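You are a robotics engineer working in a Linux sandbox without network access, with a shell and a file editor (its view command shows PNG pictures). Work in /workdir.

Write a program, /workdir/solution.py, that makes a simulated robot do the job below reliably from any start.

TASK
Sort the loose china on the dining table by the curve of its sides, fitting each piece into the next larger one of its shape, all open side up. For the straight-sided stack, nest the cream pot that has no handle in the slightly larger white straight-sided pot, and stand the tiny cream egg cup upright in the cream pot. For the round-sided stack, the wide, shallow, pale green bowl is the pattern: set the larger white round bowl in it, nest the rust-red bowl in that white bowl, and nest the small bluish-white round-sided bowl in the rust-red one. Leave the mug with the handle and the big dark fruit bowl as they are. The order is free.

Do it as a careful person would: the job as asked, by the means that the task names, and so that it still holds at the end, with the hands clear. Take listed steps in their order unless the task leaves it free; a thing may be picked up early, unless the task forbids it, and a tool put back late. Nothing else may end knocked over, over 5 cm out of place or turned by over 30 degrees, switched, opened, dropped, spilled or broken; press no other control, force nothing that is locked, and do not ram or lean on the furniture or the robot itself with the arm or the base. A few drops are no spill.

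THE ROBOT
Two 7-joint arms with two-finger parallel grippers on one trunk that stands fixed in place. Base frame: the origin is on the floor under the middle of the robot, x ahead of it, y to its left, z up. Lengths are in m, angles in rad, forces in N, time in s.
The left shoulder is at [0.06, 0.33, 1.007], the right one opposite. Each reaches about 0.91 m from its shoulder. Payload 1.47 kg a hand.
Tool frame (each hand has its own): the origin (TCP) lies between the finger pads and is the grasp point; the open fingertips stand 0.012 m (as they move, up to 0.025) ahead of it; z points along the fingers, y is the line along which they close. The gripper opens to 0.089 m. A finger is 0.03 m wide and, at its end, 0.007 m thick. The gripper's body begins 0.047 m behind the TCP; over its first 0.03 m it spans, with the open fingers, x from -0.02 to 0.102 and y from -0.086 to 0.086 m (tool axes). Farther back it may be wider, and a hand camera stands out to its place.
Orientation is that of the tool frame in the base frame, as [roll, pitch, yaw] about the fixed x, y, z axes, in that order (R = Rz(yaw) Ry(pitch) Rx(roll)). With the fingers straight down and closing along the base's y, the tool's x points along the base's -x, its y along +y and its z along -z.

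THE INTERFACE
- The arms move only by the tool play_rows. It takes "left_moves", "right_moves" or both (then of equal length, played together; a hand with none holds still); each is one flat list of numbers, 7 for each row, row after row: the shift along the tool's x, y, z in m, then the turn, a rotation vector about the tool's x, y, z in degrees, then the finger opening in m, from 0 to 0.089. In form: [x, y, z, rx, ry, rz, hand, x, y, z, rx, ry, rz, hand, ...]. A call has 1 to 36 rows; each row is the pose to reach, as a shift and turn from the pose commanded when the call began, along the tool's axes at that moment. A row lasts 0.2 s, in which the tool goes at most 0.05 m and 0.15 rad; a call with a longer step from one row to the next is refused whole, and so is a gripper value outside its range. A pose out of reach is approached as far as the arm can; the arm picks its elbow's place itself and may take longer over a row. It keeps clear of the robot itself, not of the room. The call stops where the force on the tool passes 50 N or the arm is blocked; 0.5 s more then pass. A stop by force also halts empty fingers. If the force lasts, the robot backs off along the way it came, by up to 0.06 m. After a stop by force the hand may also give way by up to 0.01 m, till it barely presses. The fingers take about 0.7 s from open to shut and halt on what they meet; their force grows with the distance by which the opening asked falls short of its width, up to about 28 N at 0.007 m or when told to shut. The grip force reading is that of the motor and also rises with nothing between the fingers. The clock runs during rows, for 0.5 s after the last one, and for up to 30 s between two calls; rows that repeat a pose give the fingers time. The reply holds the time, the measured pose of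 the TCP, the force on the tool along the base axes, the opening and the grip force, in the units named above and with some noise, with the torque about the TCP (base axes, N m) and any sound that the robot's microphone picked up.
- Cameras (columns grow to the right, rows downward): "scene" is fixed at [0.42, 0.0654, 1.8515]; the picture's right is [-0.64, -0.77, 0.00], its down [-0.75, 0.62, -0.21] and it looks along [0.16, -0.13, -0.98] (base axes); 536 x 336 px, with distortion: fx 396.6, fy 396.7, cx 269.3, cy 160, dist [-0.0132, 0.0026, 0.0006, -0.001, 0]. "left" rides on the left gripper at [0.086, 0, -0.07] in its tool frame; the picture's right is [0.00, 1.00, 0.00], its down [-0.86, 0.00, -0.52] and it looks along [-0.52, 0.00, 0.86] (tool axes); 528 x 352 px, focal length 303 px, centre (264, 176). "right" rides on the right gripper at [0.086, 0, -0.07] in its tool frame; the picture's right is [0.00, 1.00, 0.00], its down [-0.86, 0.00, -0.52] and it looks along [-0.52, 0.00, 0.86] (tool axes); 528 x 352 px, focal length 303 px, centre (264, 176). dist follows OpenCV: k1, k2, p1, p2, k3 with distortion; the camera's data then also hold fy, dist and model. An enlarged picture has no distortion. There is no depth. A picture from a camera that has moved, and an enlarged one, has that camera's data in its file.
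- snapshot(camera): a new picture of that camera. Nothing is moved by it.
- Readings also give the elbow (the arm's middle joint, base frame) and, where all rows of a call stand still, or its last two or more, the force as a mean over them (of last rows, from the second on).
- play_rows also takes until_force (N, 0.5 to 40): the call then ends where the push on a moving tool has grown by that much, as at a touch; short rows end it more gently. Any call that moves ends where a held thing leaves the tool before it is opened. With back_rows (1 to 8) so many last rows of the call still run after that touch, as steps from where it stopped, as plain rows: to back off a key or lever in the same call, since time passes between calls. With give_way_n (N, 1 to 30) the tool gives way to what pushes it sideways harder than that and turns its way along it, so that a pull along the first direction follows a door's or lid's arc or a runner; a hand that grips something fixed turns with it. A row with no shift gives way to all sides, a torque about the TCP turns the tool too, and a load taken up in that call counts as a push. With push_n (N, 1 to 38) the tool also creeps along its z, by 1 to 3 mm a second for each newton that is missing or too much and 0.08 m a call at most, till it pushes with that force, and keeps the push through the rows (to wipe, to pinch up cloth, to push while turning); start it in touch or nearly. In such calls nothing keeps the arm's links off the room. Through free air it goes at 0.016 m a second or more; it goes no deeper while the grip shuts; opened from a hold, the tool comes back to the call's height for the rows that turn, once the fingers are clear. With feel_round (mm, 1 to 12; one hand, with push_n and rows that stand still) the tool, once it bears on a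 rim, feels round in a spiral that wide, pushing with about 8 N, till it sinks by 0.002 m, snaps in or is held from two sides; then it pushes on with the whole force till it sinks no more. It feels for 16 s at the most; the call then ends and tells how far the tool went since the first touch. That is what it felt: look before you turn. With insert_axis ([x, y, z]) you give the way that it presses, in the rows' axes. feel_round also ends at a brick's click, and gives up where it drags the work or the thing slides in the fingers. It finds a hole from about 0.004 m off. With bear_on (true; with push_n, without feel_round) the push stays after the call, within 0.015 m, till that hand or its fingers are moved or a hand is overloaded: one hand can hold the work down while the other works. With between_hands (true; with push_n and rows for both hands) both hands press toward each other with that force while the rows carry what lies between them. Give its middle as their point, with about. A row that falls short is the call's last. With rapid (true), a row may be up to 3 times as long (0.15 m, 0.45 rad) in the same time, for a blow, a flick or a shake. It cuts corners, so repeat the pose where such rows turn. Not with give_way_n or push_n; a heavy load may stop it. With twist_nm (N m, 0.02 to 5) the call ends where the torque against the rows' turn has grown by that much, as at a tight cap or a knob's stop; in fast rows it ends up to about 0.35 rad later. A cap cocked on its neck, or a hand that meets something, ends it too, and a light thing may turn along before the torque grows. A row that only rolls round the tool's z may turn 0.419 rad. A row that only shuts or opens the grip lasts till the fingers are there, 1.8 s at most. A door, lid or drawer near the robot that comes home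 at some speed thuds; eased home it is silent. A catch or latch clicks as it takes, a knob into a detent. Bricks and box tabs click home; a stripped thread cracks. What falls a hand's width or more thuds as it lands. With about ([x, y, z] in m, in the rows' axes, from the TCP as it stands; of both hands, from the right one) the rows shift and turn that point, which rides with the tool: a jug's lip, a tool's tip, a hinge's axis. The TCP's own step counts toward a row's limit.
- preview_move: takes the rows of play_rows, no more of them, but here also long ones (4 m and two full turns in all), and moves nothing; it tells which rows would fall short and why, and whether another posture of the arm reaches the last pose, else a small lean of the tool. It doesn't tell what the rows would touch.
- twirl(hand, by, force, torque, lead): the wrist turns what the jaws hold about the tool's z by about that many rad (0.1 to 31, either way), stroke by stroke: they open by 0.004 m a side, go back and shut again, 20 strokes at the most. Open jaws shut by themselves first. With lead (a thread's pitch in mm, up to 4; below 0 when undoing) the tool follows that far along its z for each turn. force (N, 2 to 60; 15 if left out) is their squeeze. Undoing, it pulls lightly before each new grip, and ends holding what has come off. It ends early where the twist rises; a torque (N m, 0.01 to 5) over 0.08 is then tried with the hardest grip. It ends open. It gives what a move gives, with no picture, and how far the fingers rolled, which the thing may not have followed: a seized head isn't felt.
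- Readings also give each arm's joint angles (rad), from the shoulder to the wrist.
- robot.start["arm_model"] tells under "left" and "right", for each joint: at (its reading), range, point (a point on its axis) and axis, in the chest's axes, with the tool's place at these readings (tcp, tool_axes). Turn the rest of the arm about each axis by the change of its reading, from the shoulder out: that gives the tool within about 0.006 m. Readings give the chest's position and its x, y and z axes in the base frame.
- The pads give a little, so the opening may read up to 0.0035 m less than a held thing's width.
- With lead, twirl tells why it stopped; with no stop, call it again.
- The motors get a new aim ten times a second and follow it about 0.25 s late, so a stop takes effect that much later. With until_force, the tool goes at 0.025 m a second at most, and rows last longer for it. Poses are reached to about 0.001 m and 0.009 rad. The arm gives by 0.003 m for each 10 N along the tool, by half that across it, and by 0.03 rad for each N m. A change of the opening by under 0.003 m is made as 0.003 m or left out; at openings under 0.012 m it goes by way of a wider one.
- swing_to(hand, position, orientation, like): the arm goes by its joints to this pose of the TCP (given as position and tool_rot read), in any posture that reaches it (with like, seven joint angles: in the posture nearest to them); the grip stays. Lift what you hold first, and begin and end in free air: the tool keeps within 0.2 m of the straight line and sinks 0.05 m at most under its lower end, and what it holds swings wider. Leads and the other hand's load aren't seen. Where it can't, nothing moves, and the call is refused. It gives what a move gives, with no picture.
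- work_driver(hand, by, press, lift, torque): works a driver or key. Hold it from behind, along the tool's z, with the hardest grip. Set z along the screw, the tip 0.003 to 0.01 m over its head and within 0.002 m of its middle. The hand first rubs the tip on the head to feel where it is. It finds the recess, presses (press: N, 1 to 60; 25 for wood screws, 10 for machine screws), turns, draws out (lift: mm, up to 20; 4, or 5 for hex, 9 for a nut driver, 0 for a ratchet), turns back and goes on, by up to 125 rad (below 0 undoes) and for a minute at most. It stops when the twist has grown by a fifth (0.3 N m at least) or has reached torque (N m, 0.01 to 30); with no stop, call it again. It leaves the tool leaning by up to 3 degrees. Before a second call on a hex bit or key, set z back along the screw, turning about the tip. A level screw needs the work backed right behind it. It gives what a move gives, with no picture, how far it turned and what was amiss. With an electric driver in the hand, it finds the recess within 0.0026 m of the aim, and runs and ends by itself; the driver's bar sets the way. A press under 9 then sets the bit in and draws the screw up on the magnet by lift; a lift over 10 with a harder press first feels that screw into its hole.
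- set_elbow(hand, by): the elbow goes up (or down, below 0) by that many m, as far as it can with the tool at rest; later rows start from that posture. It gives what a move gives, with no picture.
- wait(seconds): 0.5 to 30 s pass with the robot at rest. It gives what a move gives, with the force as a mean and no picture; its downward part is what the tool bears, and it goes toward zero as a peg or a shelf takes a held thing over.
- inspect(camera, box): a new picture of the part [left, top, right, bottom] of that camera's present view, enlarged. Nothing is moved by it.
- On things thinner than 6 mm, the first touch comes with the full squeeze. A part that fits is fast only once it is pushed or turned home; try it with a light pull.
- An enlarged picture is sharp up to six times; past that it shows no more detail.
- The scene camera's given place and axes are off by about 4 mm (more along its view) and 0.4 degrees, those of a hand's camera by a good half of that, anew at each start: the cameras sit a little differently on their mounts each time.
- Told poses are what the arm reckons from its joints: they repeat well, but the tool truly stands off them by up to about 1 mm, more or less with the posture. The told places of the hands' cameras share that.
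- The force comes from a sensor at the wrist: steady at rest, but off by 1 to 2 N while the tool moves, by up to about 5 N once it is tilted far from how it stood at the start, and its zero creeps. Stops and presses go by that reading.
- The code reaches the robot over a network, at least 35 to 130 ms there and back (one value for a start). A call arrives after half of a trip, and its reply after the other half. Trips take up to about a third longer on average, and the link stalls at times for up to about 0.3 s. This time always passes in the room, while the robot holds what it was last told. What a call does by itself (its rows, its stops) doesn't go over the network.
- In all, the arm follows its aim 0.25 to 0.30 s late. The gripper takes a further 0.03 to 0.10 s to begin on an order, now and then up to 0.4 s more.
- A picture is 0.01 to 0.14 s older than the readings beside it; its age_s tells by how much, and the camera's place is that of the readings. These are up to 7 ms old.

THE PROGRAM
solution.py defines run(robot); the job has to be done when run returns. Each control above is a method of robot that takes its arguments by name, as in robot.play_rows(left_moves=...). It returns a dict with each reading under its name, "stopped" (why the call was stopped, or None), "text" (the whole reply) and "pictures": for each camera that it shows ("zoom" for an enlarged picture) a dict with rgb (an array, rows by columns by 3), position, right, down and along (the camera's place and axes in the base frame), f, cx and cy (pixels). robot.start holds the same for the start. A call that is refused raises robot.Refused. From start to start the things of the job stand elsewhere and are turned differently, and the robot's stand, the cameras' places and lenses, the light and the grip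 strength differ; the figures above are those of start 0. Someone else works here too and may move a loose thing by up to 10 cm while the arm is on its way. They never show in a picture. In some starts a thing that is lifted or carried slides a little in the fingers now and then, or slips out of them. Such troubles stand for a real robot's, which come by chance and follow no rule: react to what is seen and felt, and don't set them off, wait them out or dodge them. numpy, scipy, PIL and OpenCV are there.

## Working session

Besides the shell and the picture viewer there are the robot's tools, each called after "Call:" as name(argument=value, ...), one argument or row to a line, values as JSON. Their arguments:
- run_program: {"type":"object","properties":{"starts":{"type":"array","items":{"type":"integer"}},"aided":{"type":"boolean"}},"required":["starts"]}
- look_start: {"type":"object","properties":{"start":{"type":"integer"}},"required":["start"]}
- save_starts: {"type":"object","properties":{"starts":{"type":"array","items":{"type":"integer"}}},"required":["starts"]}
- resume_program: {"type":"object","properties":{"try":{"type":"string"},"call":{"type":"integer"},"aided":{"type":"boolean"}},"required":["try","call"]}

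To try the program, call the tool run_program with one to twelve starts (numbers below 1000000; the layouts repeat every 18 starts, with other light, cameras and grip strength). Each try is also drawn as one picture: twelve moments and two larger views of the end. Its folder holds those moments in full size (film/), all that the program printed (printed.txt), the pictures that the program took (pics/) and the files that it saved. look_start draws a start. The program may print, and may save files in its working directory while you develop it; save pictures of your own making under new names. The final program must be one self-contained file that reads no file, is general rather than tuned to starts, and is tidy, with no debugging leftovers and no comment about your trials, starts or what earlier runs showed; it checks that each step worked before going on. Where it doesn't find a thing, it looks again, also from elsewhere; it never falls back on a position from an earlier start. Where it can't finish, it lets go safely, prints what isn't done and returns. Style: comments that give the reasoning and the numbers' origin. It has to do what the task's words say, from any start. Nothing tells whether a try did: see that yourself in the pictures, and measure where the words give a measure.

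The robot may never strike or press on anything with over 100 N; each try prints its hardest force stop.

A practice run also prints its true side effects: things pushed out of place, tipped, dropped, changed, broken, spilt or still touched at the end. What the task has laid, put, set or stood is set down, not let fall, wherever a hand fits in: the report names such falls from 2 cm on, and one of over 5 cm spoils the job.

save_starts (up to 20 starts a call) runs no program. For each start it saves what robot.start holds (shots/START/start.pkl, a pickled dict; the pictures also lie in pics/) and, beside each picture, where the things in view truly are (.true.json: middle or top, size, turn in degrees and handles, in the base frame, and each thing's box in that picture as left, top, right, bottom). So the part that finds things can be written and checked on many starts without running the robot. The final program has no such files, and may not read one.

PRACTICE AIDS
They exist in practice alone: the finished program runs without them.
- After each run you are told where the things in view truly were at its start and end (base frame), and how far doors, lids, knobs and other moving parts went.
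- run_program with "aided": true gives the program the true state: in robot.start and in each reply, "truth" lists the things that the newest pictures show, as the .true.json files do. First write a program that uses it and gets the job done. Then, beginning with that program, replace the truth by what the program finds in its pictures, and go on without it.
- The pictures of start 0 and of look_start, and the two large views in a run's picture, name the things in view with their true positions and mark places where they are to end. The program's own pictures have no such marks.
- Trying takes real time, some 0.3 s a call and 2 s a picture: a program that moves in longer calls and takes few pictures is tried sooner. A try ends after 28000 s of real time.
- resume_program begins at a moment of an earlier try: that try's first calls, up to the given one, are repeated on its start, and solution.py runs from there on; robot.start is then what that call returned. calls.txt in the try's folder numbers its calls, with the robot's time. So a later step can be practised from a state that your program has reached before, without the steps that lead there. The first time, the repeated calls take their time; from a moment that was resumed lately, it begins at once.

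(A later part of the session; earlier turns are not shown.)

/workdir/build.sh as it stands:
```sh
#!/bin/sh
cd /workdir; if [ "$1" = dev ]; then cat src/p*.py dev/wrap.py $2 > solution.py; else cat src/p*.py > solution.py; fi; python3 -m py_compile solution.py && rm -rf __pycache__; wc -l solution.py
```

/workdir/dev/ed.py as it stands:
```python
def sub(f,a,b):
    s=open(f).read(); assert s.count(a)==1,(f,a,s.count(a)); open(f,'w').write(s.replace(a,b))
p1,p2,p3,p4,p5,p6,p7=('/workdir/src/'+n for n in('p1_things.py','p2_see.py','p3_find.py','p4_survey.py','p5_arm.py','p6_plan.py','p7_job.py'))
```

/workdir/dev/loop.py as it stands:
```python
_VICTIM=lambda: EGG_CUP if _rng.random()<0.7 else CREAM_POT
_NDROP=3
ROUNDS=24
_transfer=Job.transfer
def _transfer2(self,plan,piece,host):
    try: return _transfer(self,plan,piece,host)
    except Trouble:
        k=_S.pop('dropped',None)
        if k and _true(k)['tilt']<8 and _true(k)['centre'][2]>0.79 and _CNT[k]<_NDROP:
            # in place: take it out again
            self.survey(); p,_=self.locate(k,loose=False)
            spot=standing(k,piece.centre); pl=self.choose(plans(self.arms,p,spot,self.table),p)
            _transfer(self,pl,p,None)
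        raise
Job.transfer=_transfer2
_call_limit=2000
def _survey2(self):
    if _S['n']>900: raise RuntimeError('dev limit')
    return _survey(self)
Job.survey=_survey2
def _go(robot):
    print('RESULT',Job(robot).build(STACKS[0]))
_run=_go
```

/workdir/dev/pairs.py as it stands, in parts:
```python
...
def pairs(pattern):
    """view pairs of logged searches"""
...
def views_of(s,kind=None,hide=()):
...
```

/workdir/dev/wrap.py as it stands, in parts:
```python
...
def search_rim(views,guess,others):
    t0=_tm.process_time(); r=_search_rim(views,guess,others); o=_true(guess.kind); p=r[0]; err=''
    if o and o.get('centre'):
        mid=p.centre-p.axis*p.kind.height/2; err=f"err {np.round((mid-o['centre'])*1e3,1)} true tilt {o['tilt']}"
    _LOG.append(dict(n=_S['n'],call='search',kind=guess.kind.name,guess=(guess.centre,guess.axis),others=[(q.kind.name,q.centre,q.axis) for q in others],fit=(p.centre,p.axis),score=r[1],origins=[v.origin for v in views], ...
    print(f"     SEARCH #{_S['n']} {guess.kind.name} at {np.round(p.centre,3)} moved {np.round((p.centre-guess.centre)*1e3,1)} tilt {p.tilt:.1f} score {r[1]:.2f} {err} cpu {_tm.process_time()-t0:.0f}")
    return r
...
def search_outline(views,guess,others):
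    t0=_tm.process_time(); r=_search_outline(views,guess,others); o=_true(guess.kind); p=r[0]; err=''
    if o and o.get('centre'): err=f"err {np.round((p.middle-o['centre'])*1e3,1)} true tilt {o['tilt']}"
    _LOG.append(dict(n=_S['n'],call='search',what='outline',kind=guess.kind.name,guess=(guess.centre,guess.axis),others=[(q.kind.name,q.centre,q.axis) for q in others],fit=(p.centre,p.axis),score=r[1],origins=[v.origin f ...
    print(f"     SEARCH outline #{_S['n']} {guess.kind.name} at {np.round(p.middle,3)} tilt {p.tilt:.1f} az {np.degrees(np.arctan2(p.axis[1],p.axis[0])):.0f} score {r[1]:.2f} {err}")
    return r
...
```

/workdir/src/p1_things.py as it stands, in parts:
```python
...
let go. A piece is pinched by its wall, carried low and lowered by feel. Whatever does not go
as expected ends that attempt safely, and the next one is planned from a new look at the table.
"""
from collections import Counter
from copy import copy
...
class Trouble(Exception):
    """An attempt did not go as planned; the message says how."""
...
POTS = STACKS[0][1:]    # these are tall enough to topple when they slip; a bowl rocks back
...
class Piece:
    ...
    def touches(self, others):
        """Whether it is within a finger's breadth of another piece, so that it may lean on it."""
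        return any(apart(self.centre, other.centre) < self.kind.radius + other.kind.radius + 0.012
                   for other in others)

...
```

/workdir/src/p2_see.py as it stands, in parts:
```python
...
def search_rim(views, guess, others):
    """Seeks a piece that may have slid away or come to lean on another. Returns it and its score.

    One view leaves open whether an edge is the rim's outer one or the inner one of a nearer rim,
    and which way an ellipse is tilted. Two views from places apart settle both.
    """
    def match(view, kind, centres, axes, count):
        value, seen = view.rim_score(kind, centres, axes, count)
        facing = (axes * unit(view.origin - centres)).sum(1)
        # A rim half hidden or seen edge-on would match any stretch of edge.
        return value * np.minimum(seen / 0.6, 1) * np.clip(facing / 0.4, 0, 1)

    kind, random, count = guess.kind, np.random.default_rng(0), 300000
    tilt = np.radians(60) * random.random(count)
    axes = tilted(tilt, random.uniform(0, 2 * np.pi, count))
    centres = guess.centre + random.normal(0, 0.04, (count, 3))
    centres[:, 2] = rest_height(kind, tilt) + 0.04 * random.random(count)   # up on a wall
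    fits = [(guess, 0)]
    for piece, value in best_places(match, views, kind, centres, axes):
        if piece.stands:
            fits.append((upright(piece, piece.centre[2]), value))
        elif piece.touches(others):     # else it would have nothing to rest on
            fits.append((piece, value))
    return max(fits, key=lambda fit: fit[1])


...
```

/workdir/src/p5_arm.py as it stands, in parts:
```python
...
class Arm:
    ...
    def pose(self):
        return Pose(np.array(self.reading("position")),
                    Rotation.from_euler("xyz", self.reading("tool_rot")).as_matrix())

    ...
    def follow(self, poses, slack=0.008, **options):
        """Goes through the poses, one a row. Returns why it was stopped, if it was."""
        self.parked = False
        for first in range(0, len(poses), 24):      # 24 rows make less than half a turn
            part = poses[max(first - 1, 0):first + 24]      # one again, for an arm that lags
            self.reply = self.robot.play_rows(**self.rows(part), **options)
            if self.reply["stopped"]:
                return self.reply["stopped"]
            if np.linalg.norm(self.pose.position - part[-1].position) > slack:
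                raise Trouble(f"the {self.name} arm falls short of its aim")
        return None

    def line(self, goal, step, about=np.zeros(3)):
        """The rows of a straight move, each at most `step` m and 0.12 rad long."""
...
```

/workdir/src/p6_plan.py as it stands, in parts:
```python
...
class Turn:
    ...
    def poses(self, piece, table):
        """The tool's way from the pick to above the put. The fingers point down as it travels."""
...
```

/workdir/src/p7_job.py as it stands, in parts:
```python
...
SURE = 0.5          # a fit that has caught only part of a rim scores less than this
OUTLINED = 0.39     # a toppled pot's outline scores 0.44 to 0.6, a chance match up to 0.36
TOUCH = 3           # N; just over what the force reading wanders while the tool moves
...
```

```bash
cd /workdir; grep -v '^$' runs/042_start445/printed.txt | grep -v -e SURVEYfit | cut -c1-220 | grep -B14 -A14 'falls short'; grep -v '^$' runs/042_start441/printed.txt | grep -v -e SURVEYfit | sed 's/ q\[[^]]*\]//' | cut -c1-200 | grep -A9 'tips the'
```

```text
     fit #57 egg cup at [0.555 0.044 0.829] moved [-0.7 -0.5  0.7] tilt 1.9 score 0.61 seen 0.59 err [1.6 0.3 2.1] true tilt 1
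   #58 t81.4 play_ r 18r p[0.7637, -0.184, 0.9016] F[-0.2, 0.0, -0.6] q[-0.2, 1.1, 1.0, 0.9, -1.0, 1.3, 0.9] op 0.0096 27.8 | [0.771, -0.166, 0.865] tilt 1 z [0.841, 0.89] 
     fit #59 egg cup at [ 0.772 -0.167  0.891] moved [-0.1 -0.3 -0. ] tilt 1.3 score 0.60 seen 0.57 err [ 1.7 -1.7  2.5] true tilt 1
   #61 t84.3 play_ r 9r p[0.7591, -0.1955, 0.8775] F[-0.3, 0.0, -0.5] q[-0.9, 1.6, 1.4, 1.6, -0.9, 0.4, 0.6] op 0.0096 27.8 | [0.776, -0.157, 0.874] tilt 57 z [0.834, 0.914] 
   #62 t87.3 play_ r 18r p[0.7593, -0.195, 0.8393] F[0.2, -0.2, 0.4] q[-0.9, 1.6, 1.4, 1.6, -0.9, 0.4, 0.6] op 0.0096 27.3 | [0.776, -0.157, 0.836] tilt 57 z [0.796, 0.876] stopped in row 12 (right hand): the force on th
   #63 t88.3 play_ r 1r p[0.7592, -0.1936, 0.8436] F[-0.7, 0.7, 5.4] q[-0.9, 1.6, 1.4, 1.6, -0.9, 0.4, 0.6] op 0.0211 0.1 | [0.773, -0.158, 0.834] tilt 45 z [0.794, 0.874] 
   #64 t89.5 play_ r 3r p[0.7495, -0.2191, 0.8546] F[-0.2, 0.4, 0.1] q[-1.0, 1.6, 1.4, 1.7, -0.9, 0.4, 0.5] op 0.0221 0.1 | [0.765, -0.165, 0.794] tilt 0 z [0.77, 0.818] 
   #65 t91.2 play_ r 5r p[0.7496, -0.2191, 0.9048] F[-0.1, -0.1, 0.0] q[-1.0, 1.5, 1.4, 1.7, -0.9, 0.5, 0.6] op 0.0221 0.0 | [0.765, -0.165, 0.794] tilt 0 z [0.77, 0.818] 
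  DROP aslant 57 az -115 -> z 0.794 tilt 0
Setback: forced drop.
   #67 t93.4 swing r 0r p[0.3801, -0.5806, 1.0293] F[0.4, 0.1, -0.2] q[-2.3, 0.9, 2.1, 2.1, -0.7, 1.6, 0.6] op 0.0221 0.0 | [0.765, -0.165, 0.794] tilt 0 z [0.77, 0.818] 
   #75 t101.7 play_ r 21r p[0.7419, -0.167, 0.9415] F[-0.2, -0.1, -0.2] q[-0.5, 1.1, 1.4, 1.2, -1.2, 1.3, -1.1] op 0.0883 0.2 
     fit #76 egg cup at [ 0.769 -0.167  0.81 ] moved [-11.6  -0.1   0.9] tilt 1.0 score 0.70 seen 1.00 err [ 4.6 -2.7 -8.2] true tilt 0
   #78 t106.2 play_ r 24r p[0.7416, -0.1741, 0.9411] F[0.0, 0.0, -0.1] q[0.1, 1.2, 1.0, 0.4, -1.0, 1.7, 0.0] op 0.0883 0.1 
Setback: the right arm falls short of its aim.
   #79 t109.6 swing r 0r p[0.3804, -0.5796, 1.03] F[-0.1, 0.0, 0.1] q[-2.3, 0.9, 2.1, 2.1, -0.7, 1.6, 0.6] op 0.0883 0.1 
   #87 t116.8 play_ r 21r p[0.7447, -0.1694, 0.945] F[0.3, 0.1, 0.5] q[-0.5, 1.1, 1.4, 1.2, -1.2, 1.3, -1.1] op 0.0883 0.1 
     fit #88 egg cup at [ 0.769 -0.168  0.81 ] moved [-11.5  -0.3   0.5] tilt 1.0 score 0.70 seen 1.00 err [ 4.6 -2.9 -8.4] true tilt 0
   #90 t120.7 play_ r 24r p[0.7436, -0.1762, 0.9448] F[0.0, 0.2, 0.0] q[0.0, 1.2, 1.1, 0.4, -1.0, 1.7, 0.0] op 0.0883 0.1 
Setback: row 1 steps farther than a row can; nothing moved.
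   #91 t124.3 swing r 0r p[0.3799, -0.5802, 1.0308] F[-0.1, -0.2, 0.0] q[-2.3, 0.8, 2.1, 2.1, -0.7, 1.5, 0.6] op 0.0883 0.1 
   #99 t132.1 play_ r 21r p[0.7452, -0.1695, 0.9451] F[-0.1, 0.2, -0.1] q[-0.5, 1.1, 1.3, 1.2, -1.1, 1.3, -1.1] op 0.0883 0.1 
     fit #100 egg cup at [ 0.769 -0.168  0.809] moved [-11.5  -0.2   0.2] tilt 0.8 score 0.69 seen 1.00 err [ 4.6 -2.7 -8.9] true tilt 0
   preview right hand would fall short: row 5 (row 5: joint 7 at its end (1 is at the shoulder); short by 0.0 m and 1.134 rad; another posture of the arm reaches the last pose)
   #103 t137.9 play_ r 20r p[0.7507, -0.1779, 0.9454] F[-0.1, 0.2, 0.1] q[-0.4, 1.0, 1.1, 1.2, -1.0, 1.2, 1.2] op 0.0883 0.1 
     SEARCH #104 egg cup at [ 0.766 -0.165  0.819] moved [-15.    2.1   9.8] tilt 0.8 score 0.74 err [ 1.2 -0.2  0.7] true tilt 0 cpu 5
   #106 t147.8 play_ r 20r p[0.7352, -0.1686, 0.9571] F[-0.4, -0.1, -0.4] q[-0.5, 1.0, 1.3, 1.3, -1.1, 1.3, -1.1] op 0.0883 0.1 
     fit #107 cream pot at [ 0.766 -0.174  0.823] moved [-6.2 -5.8  1.1] tilt 0.3 score 0.73 seen 0.86 err [-1.7  1.5  2.1] true tilt 0
     fit #107 white pot at [ 0.767 -0.17   0.82 ] moved [ 1.   3.2 -0.2] tilt 0.3 score 0.66 seen 1.00 err [-2.  -0.3 -0.2] true tilt 0
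The right arm tips the egg cup back onto its foot.
   #88 t132.2 play_ r 12r p[0.7063, -0.0627, 0.9331] F[0.5, 0.2, -0.4] op 0.0 22.5 | [0.737, -0.074, 0.8] tilt 47 z [0.763, 0.837] 
   #89 t134.0 play_ r 2r p[0.7167, -0.0579, 0.8776] F[0.2, -0.2, -0.8] op 0.0 22.6 | [0.737, -0.074, 0.8] tilt 47 z [0.763, 0.837] 
   #90 t136.3 play_ r 8r p[0.7227, -0.0566, 0.8482] F[0.4, -0.1, -0.8] op 0.0 22.3 | [0.737, -0.074, 0.8] tilt 47 z [0.763, 0.837] 
   #91 t138.5 play_ r 8r p[0.7384, -0.0837, 0.8494] F[-0.1, 0.1, -1.3] op 0.0 22.9 | [0.741, -0.083, 0.794] tilt 0 z [0.77, 0.818] 
   #92 t140.9 play_ r 8r p[0.7222, -0.0902, 0.9324] F[0.3, -0.2, -1.0] op 0.0 22.7 | [0.741, -0.083, 0.794] tilt 0 z [0.77, 0.818] 
   #93 t141.9 play_ r 1r p[0.7222, -0.09, 0.9322] F[0.6, -0.2, -0.9] op 0.0242 0.1 | [0.741, -0.083, 0.794] tilt 0 z [0.77, 0.818] 
   #94 t144.9 swing r 0r p[0.38, -0.5807, 1.0296] F[-0.3, 0.4, -0.6] op 0.0242 0.0 | [0.741, -0.083, 0.794] tilt 0 z [0.77, 0.818] 
   #102 t152.1 play_ r 22r p[0.7047, -0.0896, 0.9458] F[0.6, 0.0, -0.9] op 0.0889 0.1 
     fit #103 egg cup at [ 0.743 -0.084  0.808] moved [ 3.   0.5 -0.7] tilt 0.4 score 0.72 seen 1.00 err [ 2.2 -1.  -9.6] true tilt 0
```

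```bash
cd /workdir/dev; python3 - <<'E'
from ed import *
sub(p5,'''        for first in range(0, len(poses), 24):      # 24 rows make less than half a turn
            part = poses[max(first - 1, 0):first + 24]      # one again, for an arm that lags
            self.reply = self.robot.play_rows(**self.rows(part), **options)
            if self.reply["stopped"]:
                return self.reply["stopped"]
            if np.linalg.norm(self.pose.position - part[-1].position) > slack:
                raise Trouble(f"the {self.name} arm falls short of its aim")
        return None
''','''        for first in range(0, len(poses), 20):      # 20 rows make well under half a turn
            lead = self.line(poses[first], 0.04)    # more than one row, if the arm has lagged
            rows = self.rows(lead + poses[first + 1:first + 20])
            self.reply = self.robot.play_rows(**rows, **options)
            if self.reply["stopped"]:
                return self.reply["stopped"]
        if np.linalg.norm(self.pose.position - poses[-1].position) > slack:
            raise Trouble(f"the {self.name} arm falls short of its aim")
        return None
''')
E
cd ..; ./build.sh; cd dev; cat > t_neg2.py <<'E'
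from pairs import *
from multiprocessing import Pool
S=[]
for s in pairs('04[1-9]_*'):
    if s['true'] and s['kind'] in POTS and (s['run'][-3:]!='427' or s['n']<200): S.append(s)
def one(i):
    s=S[i]; k=s['kind']; c=np.array(s['true']['centre'])
    V=views_of(s); r,rs=search_rim(V,s['guess'],s['others'])
    if rs>=SURE and r.tilt<=9 and np.linalg.norm(r.middle-c)<0.01: return None
    p,sc=search_outline(V,s['guess'],s['others'])
    return f"{s['run'][-3:]} {s['n']} {k.name[:3]} true {s['true']['tilt']:3} | rim {rs:.2f} tilt {r.tilt:3.0f} err {np.linalg.norm(r.middle-c)*1e3:3.0f} | outline {sc:.2f} tilt {p.tilt:3.0f} err {np.linalg.norm(p.middle-c)*1e3:3.0f}"
if __name__=='__main__':
    cv2.setNumThreads(0); print(len(S))
    with Pool(2) as P:
        for t in P.imap(one,range(len(S))):
            if t: print(t,flush=True)
E
time python3 t_neg2.py
```

```text
1579 solution.py
54
420 112 egg true  87 | rim 0.42 tilt  33 err 111 | outline 0.58 tilt  85 err   2
420 199 egg true  86 | rim 0.48 tilt  31 err 171 | outline 0.28 tilt  86 err 171
420 206 egg true  86 | rim 0.27 tilt  48 err  59 | outline 0.56 tilt  87 err   2
421 84 cre true  84 | rim 0.41 tilt  36 err 207 | outline 0.30 tilt 139 err 191
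421 92 cre true  84 | rim 0.26 tilt  41 err  45 | outline 0.61 tilt  84 err   1
421 155 cre true   0 | rim 0.45 tilt  31 err 228 | outline 0.32 tilt 163 err 221
422 77 egg true  86 | rim 0.40 tilt  27 err 118 | outline 0.51 tilt  85 err   2
423 99 egg true  87 | rim 0.42 tilt  45 err 192 | outline 0.32 tilt 152 err 190
423 105 egg true  87 | rim 0.34 tilt  46 err  10 | outline 0.58 tilt  85 err   2
423 167 egg true  87 | rim 0.46 tilt  32 err 144 | outline 0.27 tilt  86 err 142
423 175 egg true  87 | rim 0.34 tilt  73 err 127 | outline 0.61 tilt  89 err   2
423 236 egg true  87 | rim 0.42 tilt  42 err 172 | outline 0.30 tilt  49 err 172
423 244 egg true  87 | rim 0.52 tilt  68 err 153 | outline 0.59 tilt  86 err   4
424 102 egg true  86 | rim 0.47 tilt  45 err 157 | outline 0.29 tilt  85 err 145
424 110 egg true  86 | rim 0.42 tilt  19 err 132 | outline 0.53 tilt  88 err   4
424 140 egg true  87 | rim 0.53 tilt  69 err 173 | outline 0.50 tilt  86 err   1
424 199 egg true  86 | rim 0.46 tilt  31 err 109 | outline 0.55 tilt  85 err   2
424 259 egg true  86 | rim 0.44 tilt  41 err  72 | outline 0.61 tilt  87 err   1
425 113 egg true  86 | rim 0.46 tilt  50 err 108 | outline 0.59 tilt  85 err   1
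426 76 egg true  86 | rim 0.44 tilt  41 err 195 | outline 0.29 tilt  86 err 191
426 84 egg true  86 | rim 0.34 tilt  11 err   3 | outline 0.59 tilt  89 err   2
426 106 egg true  86 | rim 0.33 tilt   0 err   2 | outline 0.58 tilt  87 err   3
426 128 egg true  86 | rim 0.33 tilt  49 err  10 | outline 0.60 tilt  87 err   2
426 150 egg true  86 | rim 0.34 tilt  75 err  47 | outline 0.58 tilt  86 err   3
426 172 egg true  86 | rim 0.33 tilt   0 err   3 | outline 0.58 tilt  88 err   2
426 200 egg true  86 | rim 0.23 tilt  51 err 108 | outline 0.41 tilt  87 err   1
426 291 egg true  86 | rim 0.43 tilt  39 err 202 | outline 0.30 tilt  86 err 189
426 297 egg true  86 | rim 0.45 tilt  87 err 181 | outline 0.60 tilt  87 err   2
426 325 egg true  86 | rim 0.22 tilt  45 err  79 | outline 0.47 tilt  86 err   1
427 99 egg true  87 | rim 0.40 tilt  61 err  84 | outline 0.39 tilt  87 err   2
427 107 egg true  87 | rim 0.45 tilt  28 err  78 | outline 0.42 tilt  86 err   3
427 127 egg true  87 | rim 0.38 tilt  39 err  79 | outline 0.35 tilt  87 err   2
427 135 egg true  87 | rim 0.39 tilt  55 err  82 | outline 0.37 tilt  87 err  10
427 188 egg true  87 | rim 0.39 tilt  44 err  84 | outline 0.44 tilt  86 err   2
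428 78 cre true  86 | rim 0.42 tilt  17 err 183 | outline 0.29 tilt  21 err 179
428 85 cre true  86 | rim 0.26 tilt  20 err  53 | outline 0.54 tilt  86 err   2
430 79 cre true  85 | rim 0.38 tilt  12 err 175 | outline 0.29 tilt 134 err 183
430 87 cre true  85 | rim 0.41 tilt  11 err 179 | outline 0.55 tilt  84 err   2
431 148 egg true  86 | rim 0.45 tilt  32 err 192 | outline 0.26 tilt  85 err 195
431 154 egg true  86 | rim 0.42 tilt  82 err 175 | outline 0.55 tilt  87 err   2
441 82 egg true  47 | rim 0.55 tilt  46 err   5 | outline 0.52 tilt  44 err   7
real	3m58.638s
user	7m44.438s
sys	0m3.392s
```

```bash
cd /workdir/dev; python3 - <<'E'
from ed import *
sub(p7,'''OUTLINED = 0.39     # a toppled pot's outline scores 0.44 to 0.6, a chance match up to 0.36''','''OUTLINED = 0.37     # a toppled pot's outline scores 0.4 to 0.6, a chance match up to 0.33''')
sub(p2,'''    tilt = np.radians(60) * random.random(count)
''','''    steepest = 60       # degrees; the other china is too low to hold a piece up any more
    tilt = np.radians(steepest) * random.random(count)
''')
sub(p2,'''        elif piece.touches(others):     # else it would have nothing to rest on
''','''        elif piece.touches(others) and piece.tilt < steepest:   # it needs something to lean on
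''')
sub(p1,'''as expected ends that attempt safely, and the next one is planned from a new look at the table.
''','''as expected ends that attempt safely, and the next one is planned from a new look at the table.
A pot that has slipped and toppled is set upright before it is taken again.
''')
E
cd ..; cat dev/drop2.py dev/loop.py > /tmp/h.py; ./build.sh dev /tmp/h.py
```

```text
1722 solution.py
```

Call:
run_program(
  starts=[450,451,453,455,457,459,460,462],
  aided=true,
)

```text
start 450: the program ran to its end; ended at 672 s after 405 calls; force stops 0; side effects: none; picture: runs/043_start450/film.png
truly, at the start (base frame, m): sugar pot middle [0.532, 0.029, 0.788], turned -95.0 degrees; sugar basin1 top [0.748, -0.105, 0.765], turned 8.0 degrees; egg cup middle [0.53, -0.059, 0.784], turned 4.0 degrees; counter sugar top [0.532, 0.029, 0.765], turned -95.0 degrees; cereal bowl middle [0.589, -0.204, 0.788], turned 11.0 degrees; pasta bowl4 top [0.81, 0.11, 0.767], turned 90.0 degrees; soup bowl middle [0.597, 0.2, 0.791], turned 77.0 degrees; cereal bowl4 top [0.589, -0.204, 0.767], turned 11.0 degrees; dessert dish middle [0.834, -0.292, 0.783], turned 1.0 degrees; soup bowl3 top [0.597, 0.2, 0.767], turned 77.0 degrees; sugar basin middle [0.748, -0.105, 0.79], turned 8.0 degrees
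truly, at the end (base frame, m): sugar pot middle [0.758, -0.105, 0.793], turned -160.0 degrees; sugar basin1 top [0.756, -0.105, 0.765], turned 5.0 degrees; egg cup middle [0.761, -0.1, 0.794], turned -130.0 degrees; counter sugar top [0.758, -0.105, 0.77], turned -160.0 degrees; cereal bowl middle [0.589, -0.204, 0.788], turned 11.0 degrees; pasta bowl4 top [0.81, 0.11, 0.767], turned 90.0 degrees; soup bowl middle [0.597, 0.2, 0.791], turned 77.0 degrees; cereal bowl4 top [0.589, -0.204, 0.767], turned 11.0 degrees; dessert dish middle [0.834, -0.292, 0.783], turned 1.0 degrees; soup bowl3 top [0.597, 0.2, 0.767], turned 77.0 degrees; sugar basin middle [0.756, -0.105, 0.79], turned 5.0 degrees; pasta bowl middle [0.81, 0.11, 0.783], turned 90.0 degrees; pepper mill middle [1.01, -0.25, 0.85], turned 90.0 degrees; salt shaker middle [0.95, -0.33, 0.804], turned 90.0 degrees; orange middle [1.059, -0.014, 0.8]; fruit bowl middle [1.05, 0.0, 0.791], turned 90.0 degrees
truly, parts that move: right dining table drawer slides from 0 (shut) to 605 (open) mm: 0 at the start, 0 to 0 on the way, 0 at the end
   #403 t671.4 play_ r 20r p[0.6946, -0.1476, 0.9602] F[0.6, -0.3, 0.9] q[-0.5, 1.0, 1.4, 1.4, -1.1, 1.3, -0.8] op 0.0888 0.1 | [0.761, -0.1, 0.794] tilt 0 z [0.77, 0.818] 
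   #404 t672.3 play_ r 2r p[0.7237, -0.1021, 0.9547] F[-0.1, 0.1, 0.5] q[-0.4, 1.1, 1.4, 1.2, -1.2, 1.3, -1.1] op 0.0888 0.0 | [0.761, -0.1, 0.794] tilt 0 z [0.77, 0.818] 
     fit #405 egg cup at [ 0.762 -0.099  0.819] moved [ 0.9 -1.1  1.1] tilt 0.5 score 0.79 seen 1.00 err [1.  0.5 1.4] true tilt 0
     fit #405 cream pot at [ 0.759 -0.104  0.821] moved [-2.8 -5.   1. ] tilt 0.2 score 0.76 seen 1.00 err [1.1 0.5 0.5] true tilt 0
     fit #405 white pot at [ 0.757 -0.104  0.819] moved [-2.3  0.3 -0.6] tilt 0.1 score 0.71 seen 1.00 err [ 0.7  1.  -0.6] true tilt 0
RESULT True
robot t 672.3 calls 405 cpu 156 real 1636

start 451: the program ran to its end; ended at 497 s after 321 calls; force stops 0; side effects: none; picture: runs/043_start451/film.png
truly, at the start (base frame, m): sugar pot middle [0.68, -0.14, 0.788], turned 22.0 degrees; sugar basin1 top [0.82, -0.21, 0.765], turned 90.0 degrees; egg cup middle [0.579, -0.193, 0.784], turned -80.0 degrees; counter sugar top [0.68, -0.14, 0.765], turned 22.0 degrees; cereal bowl middle [0.68, -0.33, 0.788], turned 90.0 degrees; pasta bowl4 top [0.86, 0.01, 0.767], turned 90.0 degrees; soup bowl middle [0.607, 0.118, 0.791], turned 96.0 degrees; cereal bowl4 top [0.68, -0.33, 0.767], turned 90.0 degrees; dessert dish middle [0.856, -0.352, 0.783], turned 109.0 degrees; soup bowl3 top [0.607, 0.118, 0.767], turned 96.0 degrees
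truly, at the end (base frame, m): sugar pot middle [0.819, -0.215, 0.793], turned -24.0 degrees; sugar basin1 top [0.82, -0.215, 0.765], turned 89.0 degrees; egg cup middle [0.82, -0.212, 0.794], turned -46.0 degrees; counter sugar top [0.819, -0.215, 0.77], turned -24.0 degrees; cereal bowl middle [0.68, -0.33, 0.788], turned 90.0 degrees; pasta bowl4 top [0.86, 0.01, 0.767], turned 90.0 degrees; soup bowl middle [0.607, 0.118, 0.791], turned 96.0 degrees; cereal bowl4 top [0.68, -0.33, 0.767], turned 90.0 degrees; dessert dish middle [0.856, -0.352, 0.783], turned 109.0 degrees; soup bowl3 top [0.607, 0.118, 0.767], turned 96.0 degrees; sugar basin middle [0.82, -0.215, 0.79], turned 89.0 degrees; pasta bowl middle [0.86, 0.01, 0.783], turned 90.0 degrees; pepper mill middle [1.06, -0.35, 0.85], turned 90.0 degrees; salt shaker middle [1.0, -0.43, 0.804], turned 90.0 degrees; right dining table drawer middle [0.876, -0.408, 0.644], slid to 0.0 (shut 0.0, open 0.605); napkin middle [0.729, -0.548, 0.761], its own corners [[0.868, -0.685, 0.761], [0.858, -0.41, 0.762], [0.591, -0.411, 0.766], [0.591, -0.689, 0.761]], 99% lying open
truly, parts that move: right dining table drawer slides from 0 (shut) to 605 (open) mm: 0 at the start, 0 to 0 on the way, 0 at the end; left dining table drawer slides from 0 (shut) to 605 (open) mm: 0 at the start, 0 to 0 on the way, 0 at the end
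   5.6  1.2] true tilt 0
     SURVEYfit #318 small bluish-white bowl at [ 0.856 -0.351  0.808] moved [2.7 0.2 1.8] tilt 1.0 score 0.67 seen 1.00 err [-0.2  0.5  1.8] true tilt 0
   #320 t497.0 play_ r 16r p[0.756, -0.2169, 0.9415] F[1.2, -0.4, 0.3] q[-0.7, 1.0, 1.3, 1.5, -1.3, 0.9, -0.1] op 0.0888 0.0 | [0.82, -0.212, 0.794] tilt 0 z [0.77, 0.818] 
     fit #321 egg cup at [ 0.821 -0.21   0.82 ] moved [-0.4  0.4  1.2] tilt 0.8 score 0.80 seen 1.00 err [0.8 1.4 1.6] true tilt 0
     fit #321 cream pot at [ 0.819 -0.214  0.821] moved [-1.5 -3.8  1. ] tilt 0.1 score 0.79 seen 1.00 err [0.1 0.8 0.5] true tilt 0
     fit #321 white pot at [ 0.821 -0.214  0.82 ] moved [1.5 0.1 0.4] tilt 0.2 score 0.71 seen 1.00 err [0.6 0.9 0.4] true tilt 0
RESULT True
robot t 497.0 calls 321 cpu 113 real 1248

start 453: the program ran to its end; ended at 652 s after 381 calls; force stops 0; side effects: none; picture: runs/043_start453/film.png
truly, at the start (base frame, m): sugar pot middle [0.552, -0.004, 0.788], turned 83.0 degrees; sugar basin1 top [0.816, -0.137, 0.765], turned 24.0 degrees; egg cup middle [0.644, 0.028, 0.784], turned 156.0 degrees; counter sugar top [0.552, -0.004, 0.765], turned 83.0 degrees; cereal bowl middle [0.63, -0.23, 0.788], turned 90.0 degrees; pasta bowl4 top [0.81, 0.11, 0.767], turned 90.0 degrees; soup bowl middle [0.61, 0.21, 0.791], turned 90.0 degrees; cereal bowl4 top [0.63, -0.23, 0.767], turned 90.0 degrees; dessert dish middle [0.817, -0.304, 0.783], turned -161.0 degrees; soup bowl3 top [0.61, 0.21, 0.767], turned 90.0 degrees
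truly, at the end (base frame, m): sugar pot middle [0.814, -0.138, 0.793], turned 5.0 degrees; sugar basin1 top [0.816, -0.142, 0.765], turned 24.0 degrees; egg cup middle [0.819, -0.14, 0.794], turned 7.0 degrees; counter sugar top [0.814, -0.138, 0.77], turned 5.0 degrees; cereal bowl middle [0.63, -0.23, 0.788], turned 90.0 degrees; pasta bowl4 top [0.81, 0.11, 0.767], turned 90.0 degrees; soup bowl middle [0.61, 0.21, 0.791], turned 90.0 degrees; cereal bowl4 top [0.63, -0.23, 0.767], turned 90.0 degrees; dessert dish middle [0.817, -0.304, 0.783], turned -161.0 degrees; soup bowl3 top [0.61, 0.21, 0.767], turned 90.0 degrees; sugar basin middle [0.816, -0.142, 0.79], turned 24.0 degrees; pepper mill middle [1.01, -0.25, 0.85], turned 90.0 degrees; salt shaker middle [0.95, -0.33, 0.804], turned 90.0 degrees; pasta bowl middle [0.81, 0.11, 0.783], turned 90.0 degrees; right dining table drawer middle [0.826, -0.308, 0.644], slid to 0.0 (shut 0.0, open 0.605); napkin middle [0.679, -0.448, 0.761], its own corners [[0.818, -0.585, 0.761], [0.808, -0.31, 0.76], [0.541, -0.311, 0.766], [0.541, -0.589, 0.761]], 98% lying open
truly, parts that move: right dining table drawer slides from 0 (shut) to 605 (open) mm: 0 at the start, 0 to 0 on the way, 0 at the end; left dining table drawer slides from 0 (shut) to 605 (open) mm: 0 at the start, 0 to 0 on the way, 0 at the end
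-0.5] true tilt 0
     SURVEYfit #378 small bluish-white bowl at [ 0.817 -0.304  0.807] moved [ 0.9 -0.2  1.2] tilt 1.1 score 0.65 seen 1.00 err [ 0.4 -0.7  1.2] true tilt 1
   #380 t652.2 play_ r 17r p[0.7549, -0.1517, 0.9439] F[-0.2, 0.0, 0.4] q[-0.6, 1.0, 1.3, 1.5, -1.3, 0.9, -0.1] op 0.0887 0.0 | [0.819, -0.14, 0.794] tilt 0 z [0.77, 0.818] 
     fit #381 egg cup at [ 0.819 -0.139  0.82 ] moved [0.2 1.  1.1] tilt 0.7 score 0.76 seen 1.00 err [0.4 0.5 2.4] true tilt 0
     fit #381 cream pot at [ 0.815 -0.138  0.821] moved [-4.   1.9  1. ] tilt 0.2 score 0.74 seen 1.00 err [1.2 0.3 0.5] true tilt 0
     fit #381 white pot at [ 0.816 -0.141  0.819] moved [ 1.4 -3.1 -0.6] tilt 0.1 score 0.67 seen 1.00 err [ 0.4  1.4 -0.6] true tilt 0
RESULT True
robot t 652.2 calls 381 cpu 165 real 1590

start 455: the program ran to its end; ended at 384 s after 249 calls; force stops 0; side effects: none; picture: runs/043_start455/film.png
truly, at the start (base frame, m): sugar pot middle [0.604, -0.084, 0.788], turned 19.0 degrees; sugar basin1 top [0.743, -0.072, 0.765], turned -167.0 degrees; egg cup middle [0.59, 0.035, 0.784], turned -152.0 degrees; counter sugar top [0.604, -0.084, 0.765], turned 19.0 degrees; cereal bowl middle [0.607, -0.228, 0.788], turned -176.0 degrees; pasta bowl4 top [0.81, 0.11, 0.767], turned 90.0 degrees; soup bowl middle [0.562, 0.186, 0.791], turned 176.0 degrees; cereal bowl4 top [0.607, -0.228, 0.767], turned -176.0 degrees; dessert dish middle [0.799, -0.217, 0.783], turned 160.0 degrees; soup bowl3 top [0.562, 0.186, 0.767], turned 176.0 degrees; napkin middle [0.679, -0.448, 0.761], its own corners [[0.818, -0.585, 0.761], [0.808, -0.31, 0.762], [0.541, -0.311, 0.766], [0.541, -0.589, 0.761]], 99% lying open
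truly, at the end (base frame, m): sugar pot middle [0.742, -0.073, 0.793], turned 99.0 degrees; sugar basin1 top [0.744, -0.074, 0.765], turned -166.0 degrees; egg cup middle [0.745, -0.073, 0.794], turned -163.0 degrees; counter sugar top [0.742, -0.073, 0.77], turned 99.0 degrees; cereal bowl middle [0.607, -0.228, 0.788], turned -176.0 degrees; pasta bowl4 top [0.81, 0.11, 0.767], turned 90.0 degrees; soup bowl middle [0.562, 0.186, 0.791], turned 176.0 degrees; cereal bowl4 top [0.607, -0.228, 0.767], turned -176.0 degrees; dessert dish middle [0.799, -0.217, 0.783], turned 160.0 degrees; soup bowl3 top [0.562, 0.186, 0.767], turned 176.0 degrees; sugar basin middle [0.744, -0.074, 0.79], turned -166.0 degrees; pasta bowl middle [0.81, 0.11, 0.783], turned 90.0 degrees; pepper mill middle [1.01, -0.25, 0.85], turned 90.0 degrees; salt shaker middle [0.95, -0.33, 0.804], turned 90.0 degrees; orange middle [1.059, -0.014, 0.8]; fruit bowl middle [1.05, 0.0, 0.791], turned 90.0 degrees
truly, parts that move: right dining table drawer slides from 0 (shut) to 605 (open) mm: 0 at the start, 0 to 0 on the way, 0 at the end
 t382.5 play_ r 20r p[0.6775, -0.1234, 0.9613] F[-0.3, 0.1, 0.8] q[-0.5, 1.0, 1.4, 1.4, -1.1, 1.3, -0.8] op 0.0888 0.1 | [0.745, -0.073, 0.794] tilt 0 z [0.77, 0.818] 
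   #248 t383.7 play_ r 3r p[0.7071, -0.077, 0.9536] F[-0.1, 0.5, 1.2] q[-0.3, 1.1, 1.4, 1.2, -1.2, 1.3, -1.1] op 0.0888 0.1 | [0.745, -0.073, 0.794] tilt 0 z [0.77, 0.818] 
     fit #249 egg cup at [ 0.745 -0.073  0.82 ] moved [ 0.9 -0.7  0.7] tilt 0.7 score 0.80 seen 1.00 err [-0.1  0.1  1.6] true tilt 0
     fit #249 cream pot at [ 0.742 -0.072  0.821] moved [-3.   0.5  0.9] tilt 0.2 score 0.80 seen 1.00 err [-0.2  0.8  0.4] true tilt 0
     fit #249 white pot at [ 0.744 -0.074  0.819] moved [ 1.8 -1.7 -0.7] tilt 0.4 score 0.67 seen 1.00 err [-0.6  0.2 -0.7] true tilt 0
RESULT True
robot t 383.7 calls 249 cpu 69 real 961

start 457: the program ran to its end; ended at 613 s after 348 calls; force stops 0; side effects: none; picture: runs/043_start457/film.png
truly, at the start (base frame, m): sugar pot middle [0.536, -0.048, 0.788], turned 92.0 degrees; sugar basin1 top [0.806, -0.127, 0.765], turned 26.0 degrees; egg cup middle [0.674, -0.084, 0.784], turned -73.0 degrees; counter sugar top [0.536, -0.048, 0.765], turned 92.0 degrees; cereal bowl middle [0.63, -0.23, 0.788], turned 90.0 degrees; pasta bowl4 top [0.81, 0.11, 0.767], turned 90.0 degrees; soup bowl middle [0.61, 0.21, 0.791], turned 90.0 degrees; cereal bowl4 top [0.63, -0.23, 0.767], turned 90.0 degrees; dessert dish middle [0.793, -0.297, 0.784], turned -80.0 degrees; soup bowl3 top [0.61, 0.21, 0.767], turned 90.0 degrees
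truly, at the end (base frame, m): sugar pot middle [0.806, -0.134, 0.793], turned 29.0 degrees; sugar basin1 top [0.805, -0.133, 0.765], turned 24.0 degrees; egg cup middle [0.808, -0.131, 0.794], turned -86.0 degrees; counter sugar top [0.806, -0.134, 0.77], turned 29.0 degrees; cereal bowl middle [0.63, -0.23, 0.788], turned 90.0 degrees; pasta bowl4 top [0.81, 0.111, 0.767], turned 90.0 degrees; soup bowl middle [0.61, 0.21, 0.791], turned 90.0 degrees; cereal bowl4 top [0.63, -0.23, 0.767], turned 90.0 degrees; dessert dish middle [0.793, -0.297, 0.784], turned -80.0 degrees; soup bowl3 top [0.61, 0.21, 0.767], turned 90.0 degrees; sugar basin middle [0.805, -0.133, 0.79], turned 24.0 degrees; salt shaker middle [0.95, -0.33, 0.804], turned 90.0 degrees; pasta bowl middle [0.81, 0.111, 0.783], turned 90.0 degrees; napkin middle [0.679, -0.448, 0.761], its own corners [[0.818, -0.585, 0.761], [0.808, -0.31, 0.76], [0.541, -0.311, 0.766], [0.541, -0.589, 0.761]], 99% lying open; fruit bowl middle [1.05, 0.0, 0.791], turned 90.0 degrees; mug middle [0.87, -0.481, 0.805], turned 90.0 degrees
truly, parts that move: right dining table drawer slides from 0 (shut) to 605 (open) mm: 0 at the start, 0 to 0 on the way, 0 at the end; left dining table drawer slides from 0 (shut) to 605 (open) mm: 0 at the start, 0 to 0 on the way, 0 at the end
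ue tilt 0
     SURVEYfit #345 small bluish-white bowl at [ 0.793 -0.296  0.806] moved [-0.9 -1.2 -0.3] tilt 0.4 score 0.67 seen 1.00 err [ 0.6  1.3 -1.3] true tilt 1
   #347 t612.6 play_ r 17r p[0.7473, -0.1547, 0.9451] F[0.2, 0.2, 0.4] q[-0.5, 0.8, 1.1, 1.5, -1.0, 0.8, 1.3] op 0.0888 0.1 | [0.808, -0.131, 0.794] tilt 0 z [0.77, 0.818] 
     fit #348 egg cup at [ 0.809 -0.131  0.82 ] moved [-0.3 -1.   1.7] tilt 0.1 score 0.77 seen 1.00 err [ 0.7 -0.1  2.4] true tilt 0
     fit #348 cream pot at [ 0.807 -0.135  0.821] moved [-1.8 -3.3  0.9] tilt 0.2 score 0.76 seen 1.00 err [ 0.9 -0.5  0.4] true tilt 0
     fit #348 white pot at [ 0.806 -0.133  0.82 ] moved [-1.1  1.   0.3] tilt 0.1 score 0.71 seen 1.00 err [ 0.8 -0.4  0.3] true tilt 0
RESULT True
robot t 612.6 calls 348 cpu 146 real 1542

start 459: the program ran to its end; ended at 733 s after 412 calls; force stops 0; side effects: none; picture: runs/043_start459/film.png
truly, at the start (base frame, m): sugar pot middle [0.592, -0.082, 0.788], turned -116.0 degrees; sugar basin1 top [0.744, -0.079, 0.765], turned -92.0 degrees; egg cup middle [0.525, 0.019, 0.784], turned 10.0 degrees; counter sugar top [0.592, -0.082, 0.765], turned -116.0 degrees; cereal bowl middle [0.63, -0.23, 0.788], turned 90.0 degrees; pasta bowl4 top [0.81, 0.11, 0.767], turned 90.0 degrees; soup bowl middle [0.566, 0.189, 0.791], turned 2.0 degrees; cereal bowl4 top [0.63, -0.23, 0.767], turned 90.0 degrees; dessert dish middle [0.817, -0.255, 0.783], turned -37.0 degrees; soup bowl3 top [0.566, 0.189, 0.767], turned 2.0 degrees
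truly, at the end (base frame, m): sugar pot middle [0.744, -0.086, 0.793], turned 155.0 degrees; egg cup middle [0.746, -0.082, 0.794], turned 95.0 degrees; counter sugar top [0.744, -0.086, 0.77], turned 155.0 degrees; cereal bowl middle [0.63, -0.23, 0.788], turned 90.0 degrees; pasta bowl4 top [0.811, 0.113, 0.767], turned 88.0 degrees; soup bowl middle [0.566, 0.189, 0.791], turned 2.0 degrees; cereal bowl4 top [0.63, -0.23, 0.767], turned 90.0 degrees; dessert dish middle [0.817, -0.255, 0.783], turned -37.0 degrees; soup bowl3 top [0.566, 0.189, 0.767], turned 2.0 degrees; sugar basin middle [0.741, -0.082, 0.79], turned -95.0 degrees; pasta bowl middle [0.811, 0.113, 0.783], turned 88.0 degrees; pepper mill middle [1.01, -0.25, 0.85], turned 90.0 degrees; salt shaker middle [0.95, -0.33, 0.804], turned 90.0 degrees; orange middle [1.059, -0.014, 0.8]; fruit bowl middle [1.05, 0.0, 0.791], turned 90.0 degrees; napkin middle [0.679, -0.448, 0.761], its own corners [[0.818, -0.585, 0.761], [0.808, -0.31, 0.762], [0.541, -0.311, 0.766], [0.541, -0.589, 0.761]], 99% lying open
truly, parts that move: right dining table drawer slides from 0 (shut) to 605 (open) mm: 0 at the start, 0 to 0 on the way, 0 at the end
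 #410 t731.8 play_ r 20r p[0.6803, -0.1311, 0.9596] F[-0.6, 0.3, 0.1] q[-0.5, 1.0, 1.4, 1.4, -1.1, 1.4, -0.8] op 0.0887 0.1 | [0.746, -0.082, 0.794] tilt 0 z [0.77, 0.818] 
   #411 t733.2 play_ r 3r p[0.7097, -0.0859, 0.9548] F[-0.6, -0.1, 0.3] q[-0.4, 1.1, 1.4, 1.3, -1.2, 1.3, -1.1] op 0.0887 0.1 | [0.746, -0.082, 0.794] tilt 0 z [0.77, 0.818] 
     fit #412 egg cup at [ 0.746 -0.079  0.82 ] moved [0.4 0.7 1.2] tilt 0.9 score 0.79 seen 1.00 err [0.3 2.5 2.1] true tilt 0
     fit #412 cream pot at [ 0.744 -0.085  0.821] moved [-1.7 -5.1  0.7] tilt 0.3 score 0.74 seen 1.00 err [0.4 1.4 0.2] true tilt 0
     fit #412 white pot at [ 0.742 -0.08   0.819] moved [-2.3  4.2 -0.7] tilt 0.1 score 0.72 seen 1.00 err [ 0.9  1.6 -0.7] true tilt 0
RESULT True
robot t 733.2 calls 412 cpu 163 real 1752

start 460: the program ran to its end; ended at 752 s after 531 calls; force stops 0; side effects: none; picture: runs/043_start460/film.png
truly, at the start (base frame, m): sugar pot middle [0.578, -0.012, 0.788], turned -23.0 degrees; sugar basin1 top [0.812, -0.059, 0.765], turned 45.0 degrees; egg cup middle [0.576, 0.123, 0.784], turned 180.0 degrees; counter sugar top [0.578, -0.012, 0.765], turned -23.0 degrees; cereal bowl middle [0.555, -0.18, 0.788], turned 90.0 degrees; pasta bowl4 top [0.81, 0.16, 0.767], turned 90.0 degrees; soup bowl middle [0.596, 0.24, 0.791], turned 94.0 degrees; cereal bowl4 top [0.555, -0.18, 0.767], turned 90.0 degrees; dessert dish middle [0.795, -0.21, 0.783], turned 16.0 degrees; soup bowl3 top [0.596, 0.24, 0.767], turned 94.0 degrees
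truly, at the end (base frame, m): sugar pot middle [0.809, -0.06, 0.793], turned -88.0 degrees; sugar basin1 top [0.809, -0.065, 0.765], turned 47.0 degrees; egg cup middle [0.904, -0.049, 0.782], turned 141.0 degrees; counter sugar top [0.809, -0.06, 0.77], turned -88.0 degrees; cereal bowl middle [0.555, -0.18, 0.788], turned 90.0 degrees; pasta bowl4 top [0.81, 0.16, 0.767], turned 90.0 degrees; soup bowl middle [0.596, 0.24, 0.791], turned 94.0 degrees; cereal bowl4 top [0.555, -0.18, 0.767], turned 90.0 degrees; dessert dish middle [0.795, -0.21, 0.783], turned 16.0 degrees; soup bowl3 top [0.596, 0.24, 0.767], turned 94.0 degrees; sugar basin middle [0.809, -0.065, 0.79], turned 47.0 degrees; pasta bowl middle [0.81, 0.16, 0.783], turned 90.0 degrees; fruit bowl middle [1.05, 0.05, 0.791], turned 90.0 degrees; pepper mill middle [1.01, -0.2, 0.85], turned 90.0 degrees; salt shaker middle [0.95, -0.28, 0.804], turned 90.0 degrees; right dining table drawer middle [0.825, -0.258, 0.644], slid to 0.0 (shut 0.0, open 0.605)
truly, parts that move: right dining table drawer slides from 0 (shut) to 605 (open) mm: 0 at the start, 0 to 0 on the way, 0 at the end
.0888 0.1 | [0.904, -0.049, 0.782] tilt 87 z [0.751, 0.812] 
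   #528 t751.0 play_ l 2r p[0.8386, 0.0092, 0.8858] F[1.3, 1.9, 1.0] q[-0.0, 1.2, 0.9, 1.0, -1.3, 0.5, 1.3] op 0.0888 0.1 | [0.904, -0.049, 0.782] tilt 87 z [0.751, 0.812] 
     fit #529 egg cup at [ 0.926 -0.035  0.78 ] moved [ 1.9 -2.6 -3.8] tilt 84.3 score 0.47 seen 1.00 err [ 3.1 -0.9 -4.4] true tilt 87
   preview left hand would fall short: row 2, 3 (row 2: the arm is stretched; short by 0.002 m and 0.052 rad; another posture of the arm reaches the last pose)
   preview left hand would fall short: row 1, 2, 3, 4, 5 (row 1: the arm is stretched; short by 0.001 m and 0.105 rad; another posture of the arm reaches the last pose)
Setback: a place to look at is out of reach.
RESULT False
robot t 751.0 calls 531 cpu 235 real 1881

start 462: the program ran to its end; ended at 418 s after 280 calls; force stops 0; side effects: none; picture: runs/043_start462/film.png
truly, at the start (base frame, m): sugar pot middle [0.611, -0.113, 0.788], turned 107.0 degrees; sugar basin1 top [0.794, -0.13, 0.765], turned -2.0 degrees; egg cup middle [0.706, -0.024, 0.784], turned 139.0 degrees; counter sugar top [0.611, -0.113, 0.765], turned 107.0 degrees; cereal bowl middle [0.68, -0.28, 0.788], turned 90.0 degrees; pasta bowl4 top [0.86, 0.06, 0.767], turned 90.0 degrees; soup bowl middle [0.617, 0.106, 0.791], turned -168.0 degrees; cereal bowl4 top [0.68, -0.28, 0.767], turned 90.0 degrees; dessert dish middle [0.886, -0.345, 0.783], turned -97.0 degrees; soup bowl3 top [0.617, 0.106, 0.767], turned -168.0 degrees
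truly, at the end (base frame, m): sugar pot middle [0.789, -0.124, 0.793], turned -54.0 degrees; sugar basin1 top [0.79, -0.125, 0.765], turned -1.0 degrees; egg cup middle [0.792, -0.126, 0.794], turned 151.0 degrees; counter sugar top [0.789, -0.124, 0.77], turned -54.0 degrees; cereal bowl middle [0.68, -0.281, 0.788], turned 90.0 degrees; pasta bowl4 top [0.86, 0.06, 0.767], turned 90.0 degrees; soup bowl middle [0.617, 0.107, 0.791], turned -166.0 degrees; cereal bowl4 top [0.68, -0.281, 0.767], turned 90.0 degrees; dessert dish middle [0.886, -0.345, 0.783], turned -97.0 degrees; soup bowl3 top [0.617, 0.107, 0.767], turned -166.0 degrees; sugar basin middle [0.79, -0.125, 0.79], turned -1.0 degrees; pasta bowl middle [0.86, 0.06, 0.783], turned 90.0 degrees; pepper mill middle [1.06, -0.3, 0.85], turned 90.0 degrees; salt shaker middle [1.0, -0.38, 0.804], turned 90.0 degrees; napkin middle [0.729, -0.498, 0.761], its own corners [[0.868, -0.635, 0.761], [0.858, -0.36, 0.762], [0.591, -0.361, 0.766], [0.591, -0.639, 0.761]], 99% lying open; fruit bowl middle [1.1, -0.05, 0.791], turned 90.0 degrees
truly, parts that move: right dining table drawer slides from 0 (shut) to 605 (open) mm: 0 at the start, 0 to 0 on the way, 0 at the end; left dining table drawer slides from 0 (shut) to 605 (open) mm: 0 at the start, 0 to 0 on the way, 0 at the end
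true tilt 0
     SURVEYfit #277 small bluish-white bowl at [ 0.886 -0.345  0.807] moved [ 0.7 -0.4  0.6] tilt 0.1 score 0.67 seen 1.00 err [0.  0.  0.6] true tilt 0
   #279 t417.8 play_ r 17r p[0.7281, -0.1392, 0.942] F[-0.3, -0.3, 0.4] q[-0.6, 1.0, 1.3, 1.6, -1.3, 0.9, -0.1] op 0.0889 0.1 | [0.792, -0.126, 0.794] tilt 0 z [0.77, 0.818] 
     fit #280 egg cup at [ 0.792 -0.127  0.82 ] moved [ 0.4 -0.6  1.4] tilt 0.2 score 0.75 seen 1.00 err [ 0.3 -1.1  1.9] true tilt 0
     fit #280 cream pot at [ 0.79  -0.126  0.821] moved [-2.   0.9  0.9] tilt 0.2 score 0.73 seen 1.00 err [ 1.3 -2.2  0.4] true tilt 0
     fit #280 white pot at [ 0.79  -0.126  0.819] moved [-0.1  0.6 -0.6] tilt 0.1 score 0.69 seen 1.00 err [ 0.  -0.5 -0.6] true tilt 0
RESULT True
robot t 417.8 calls 280 cpu 86 real 1060
```

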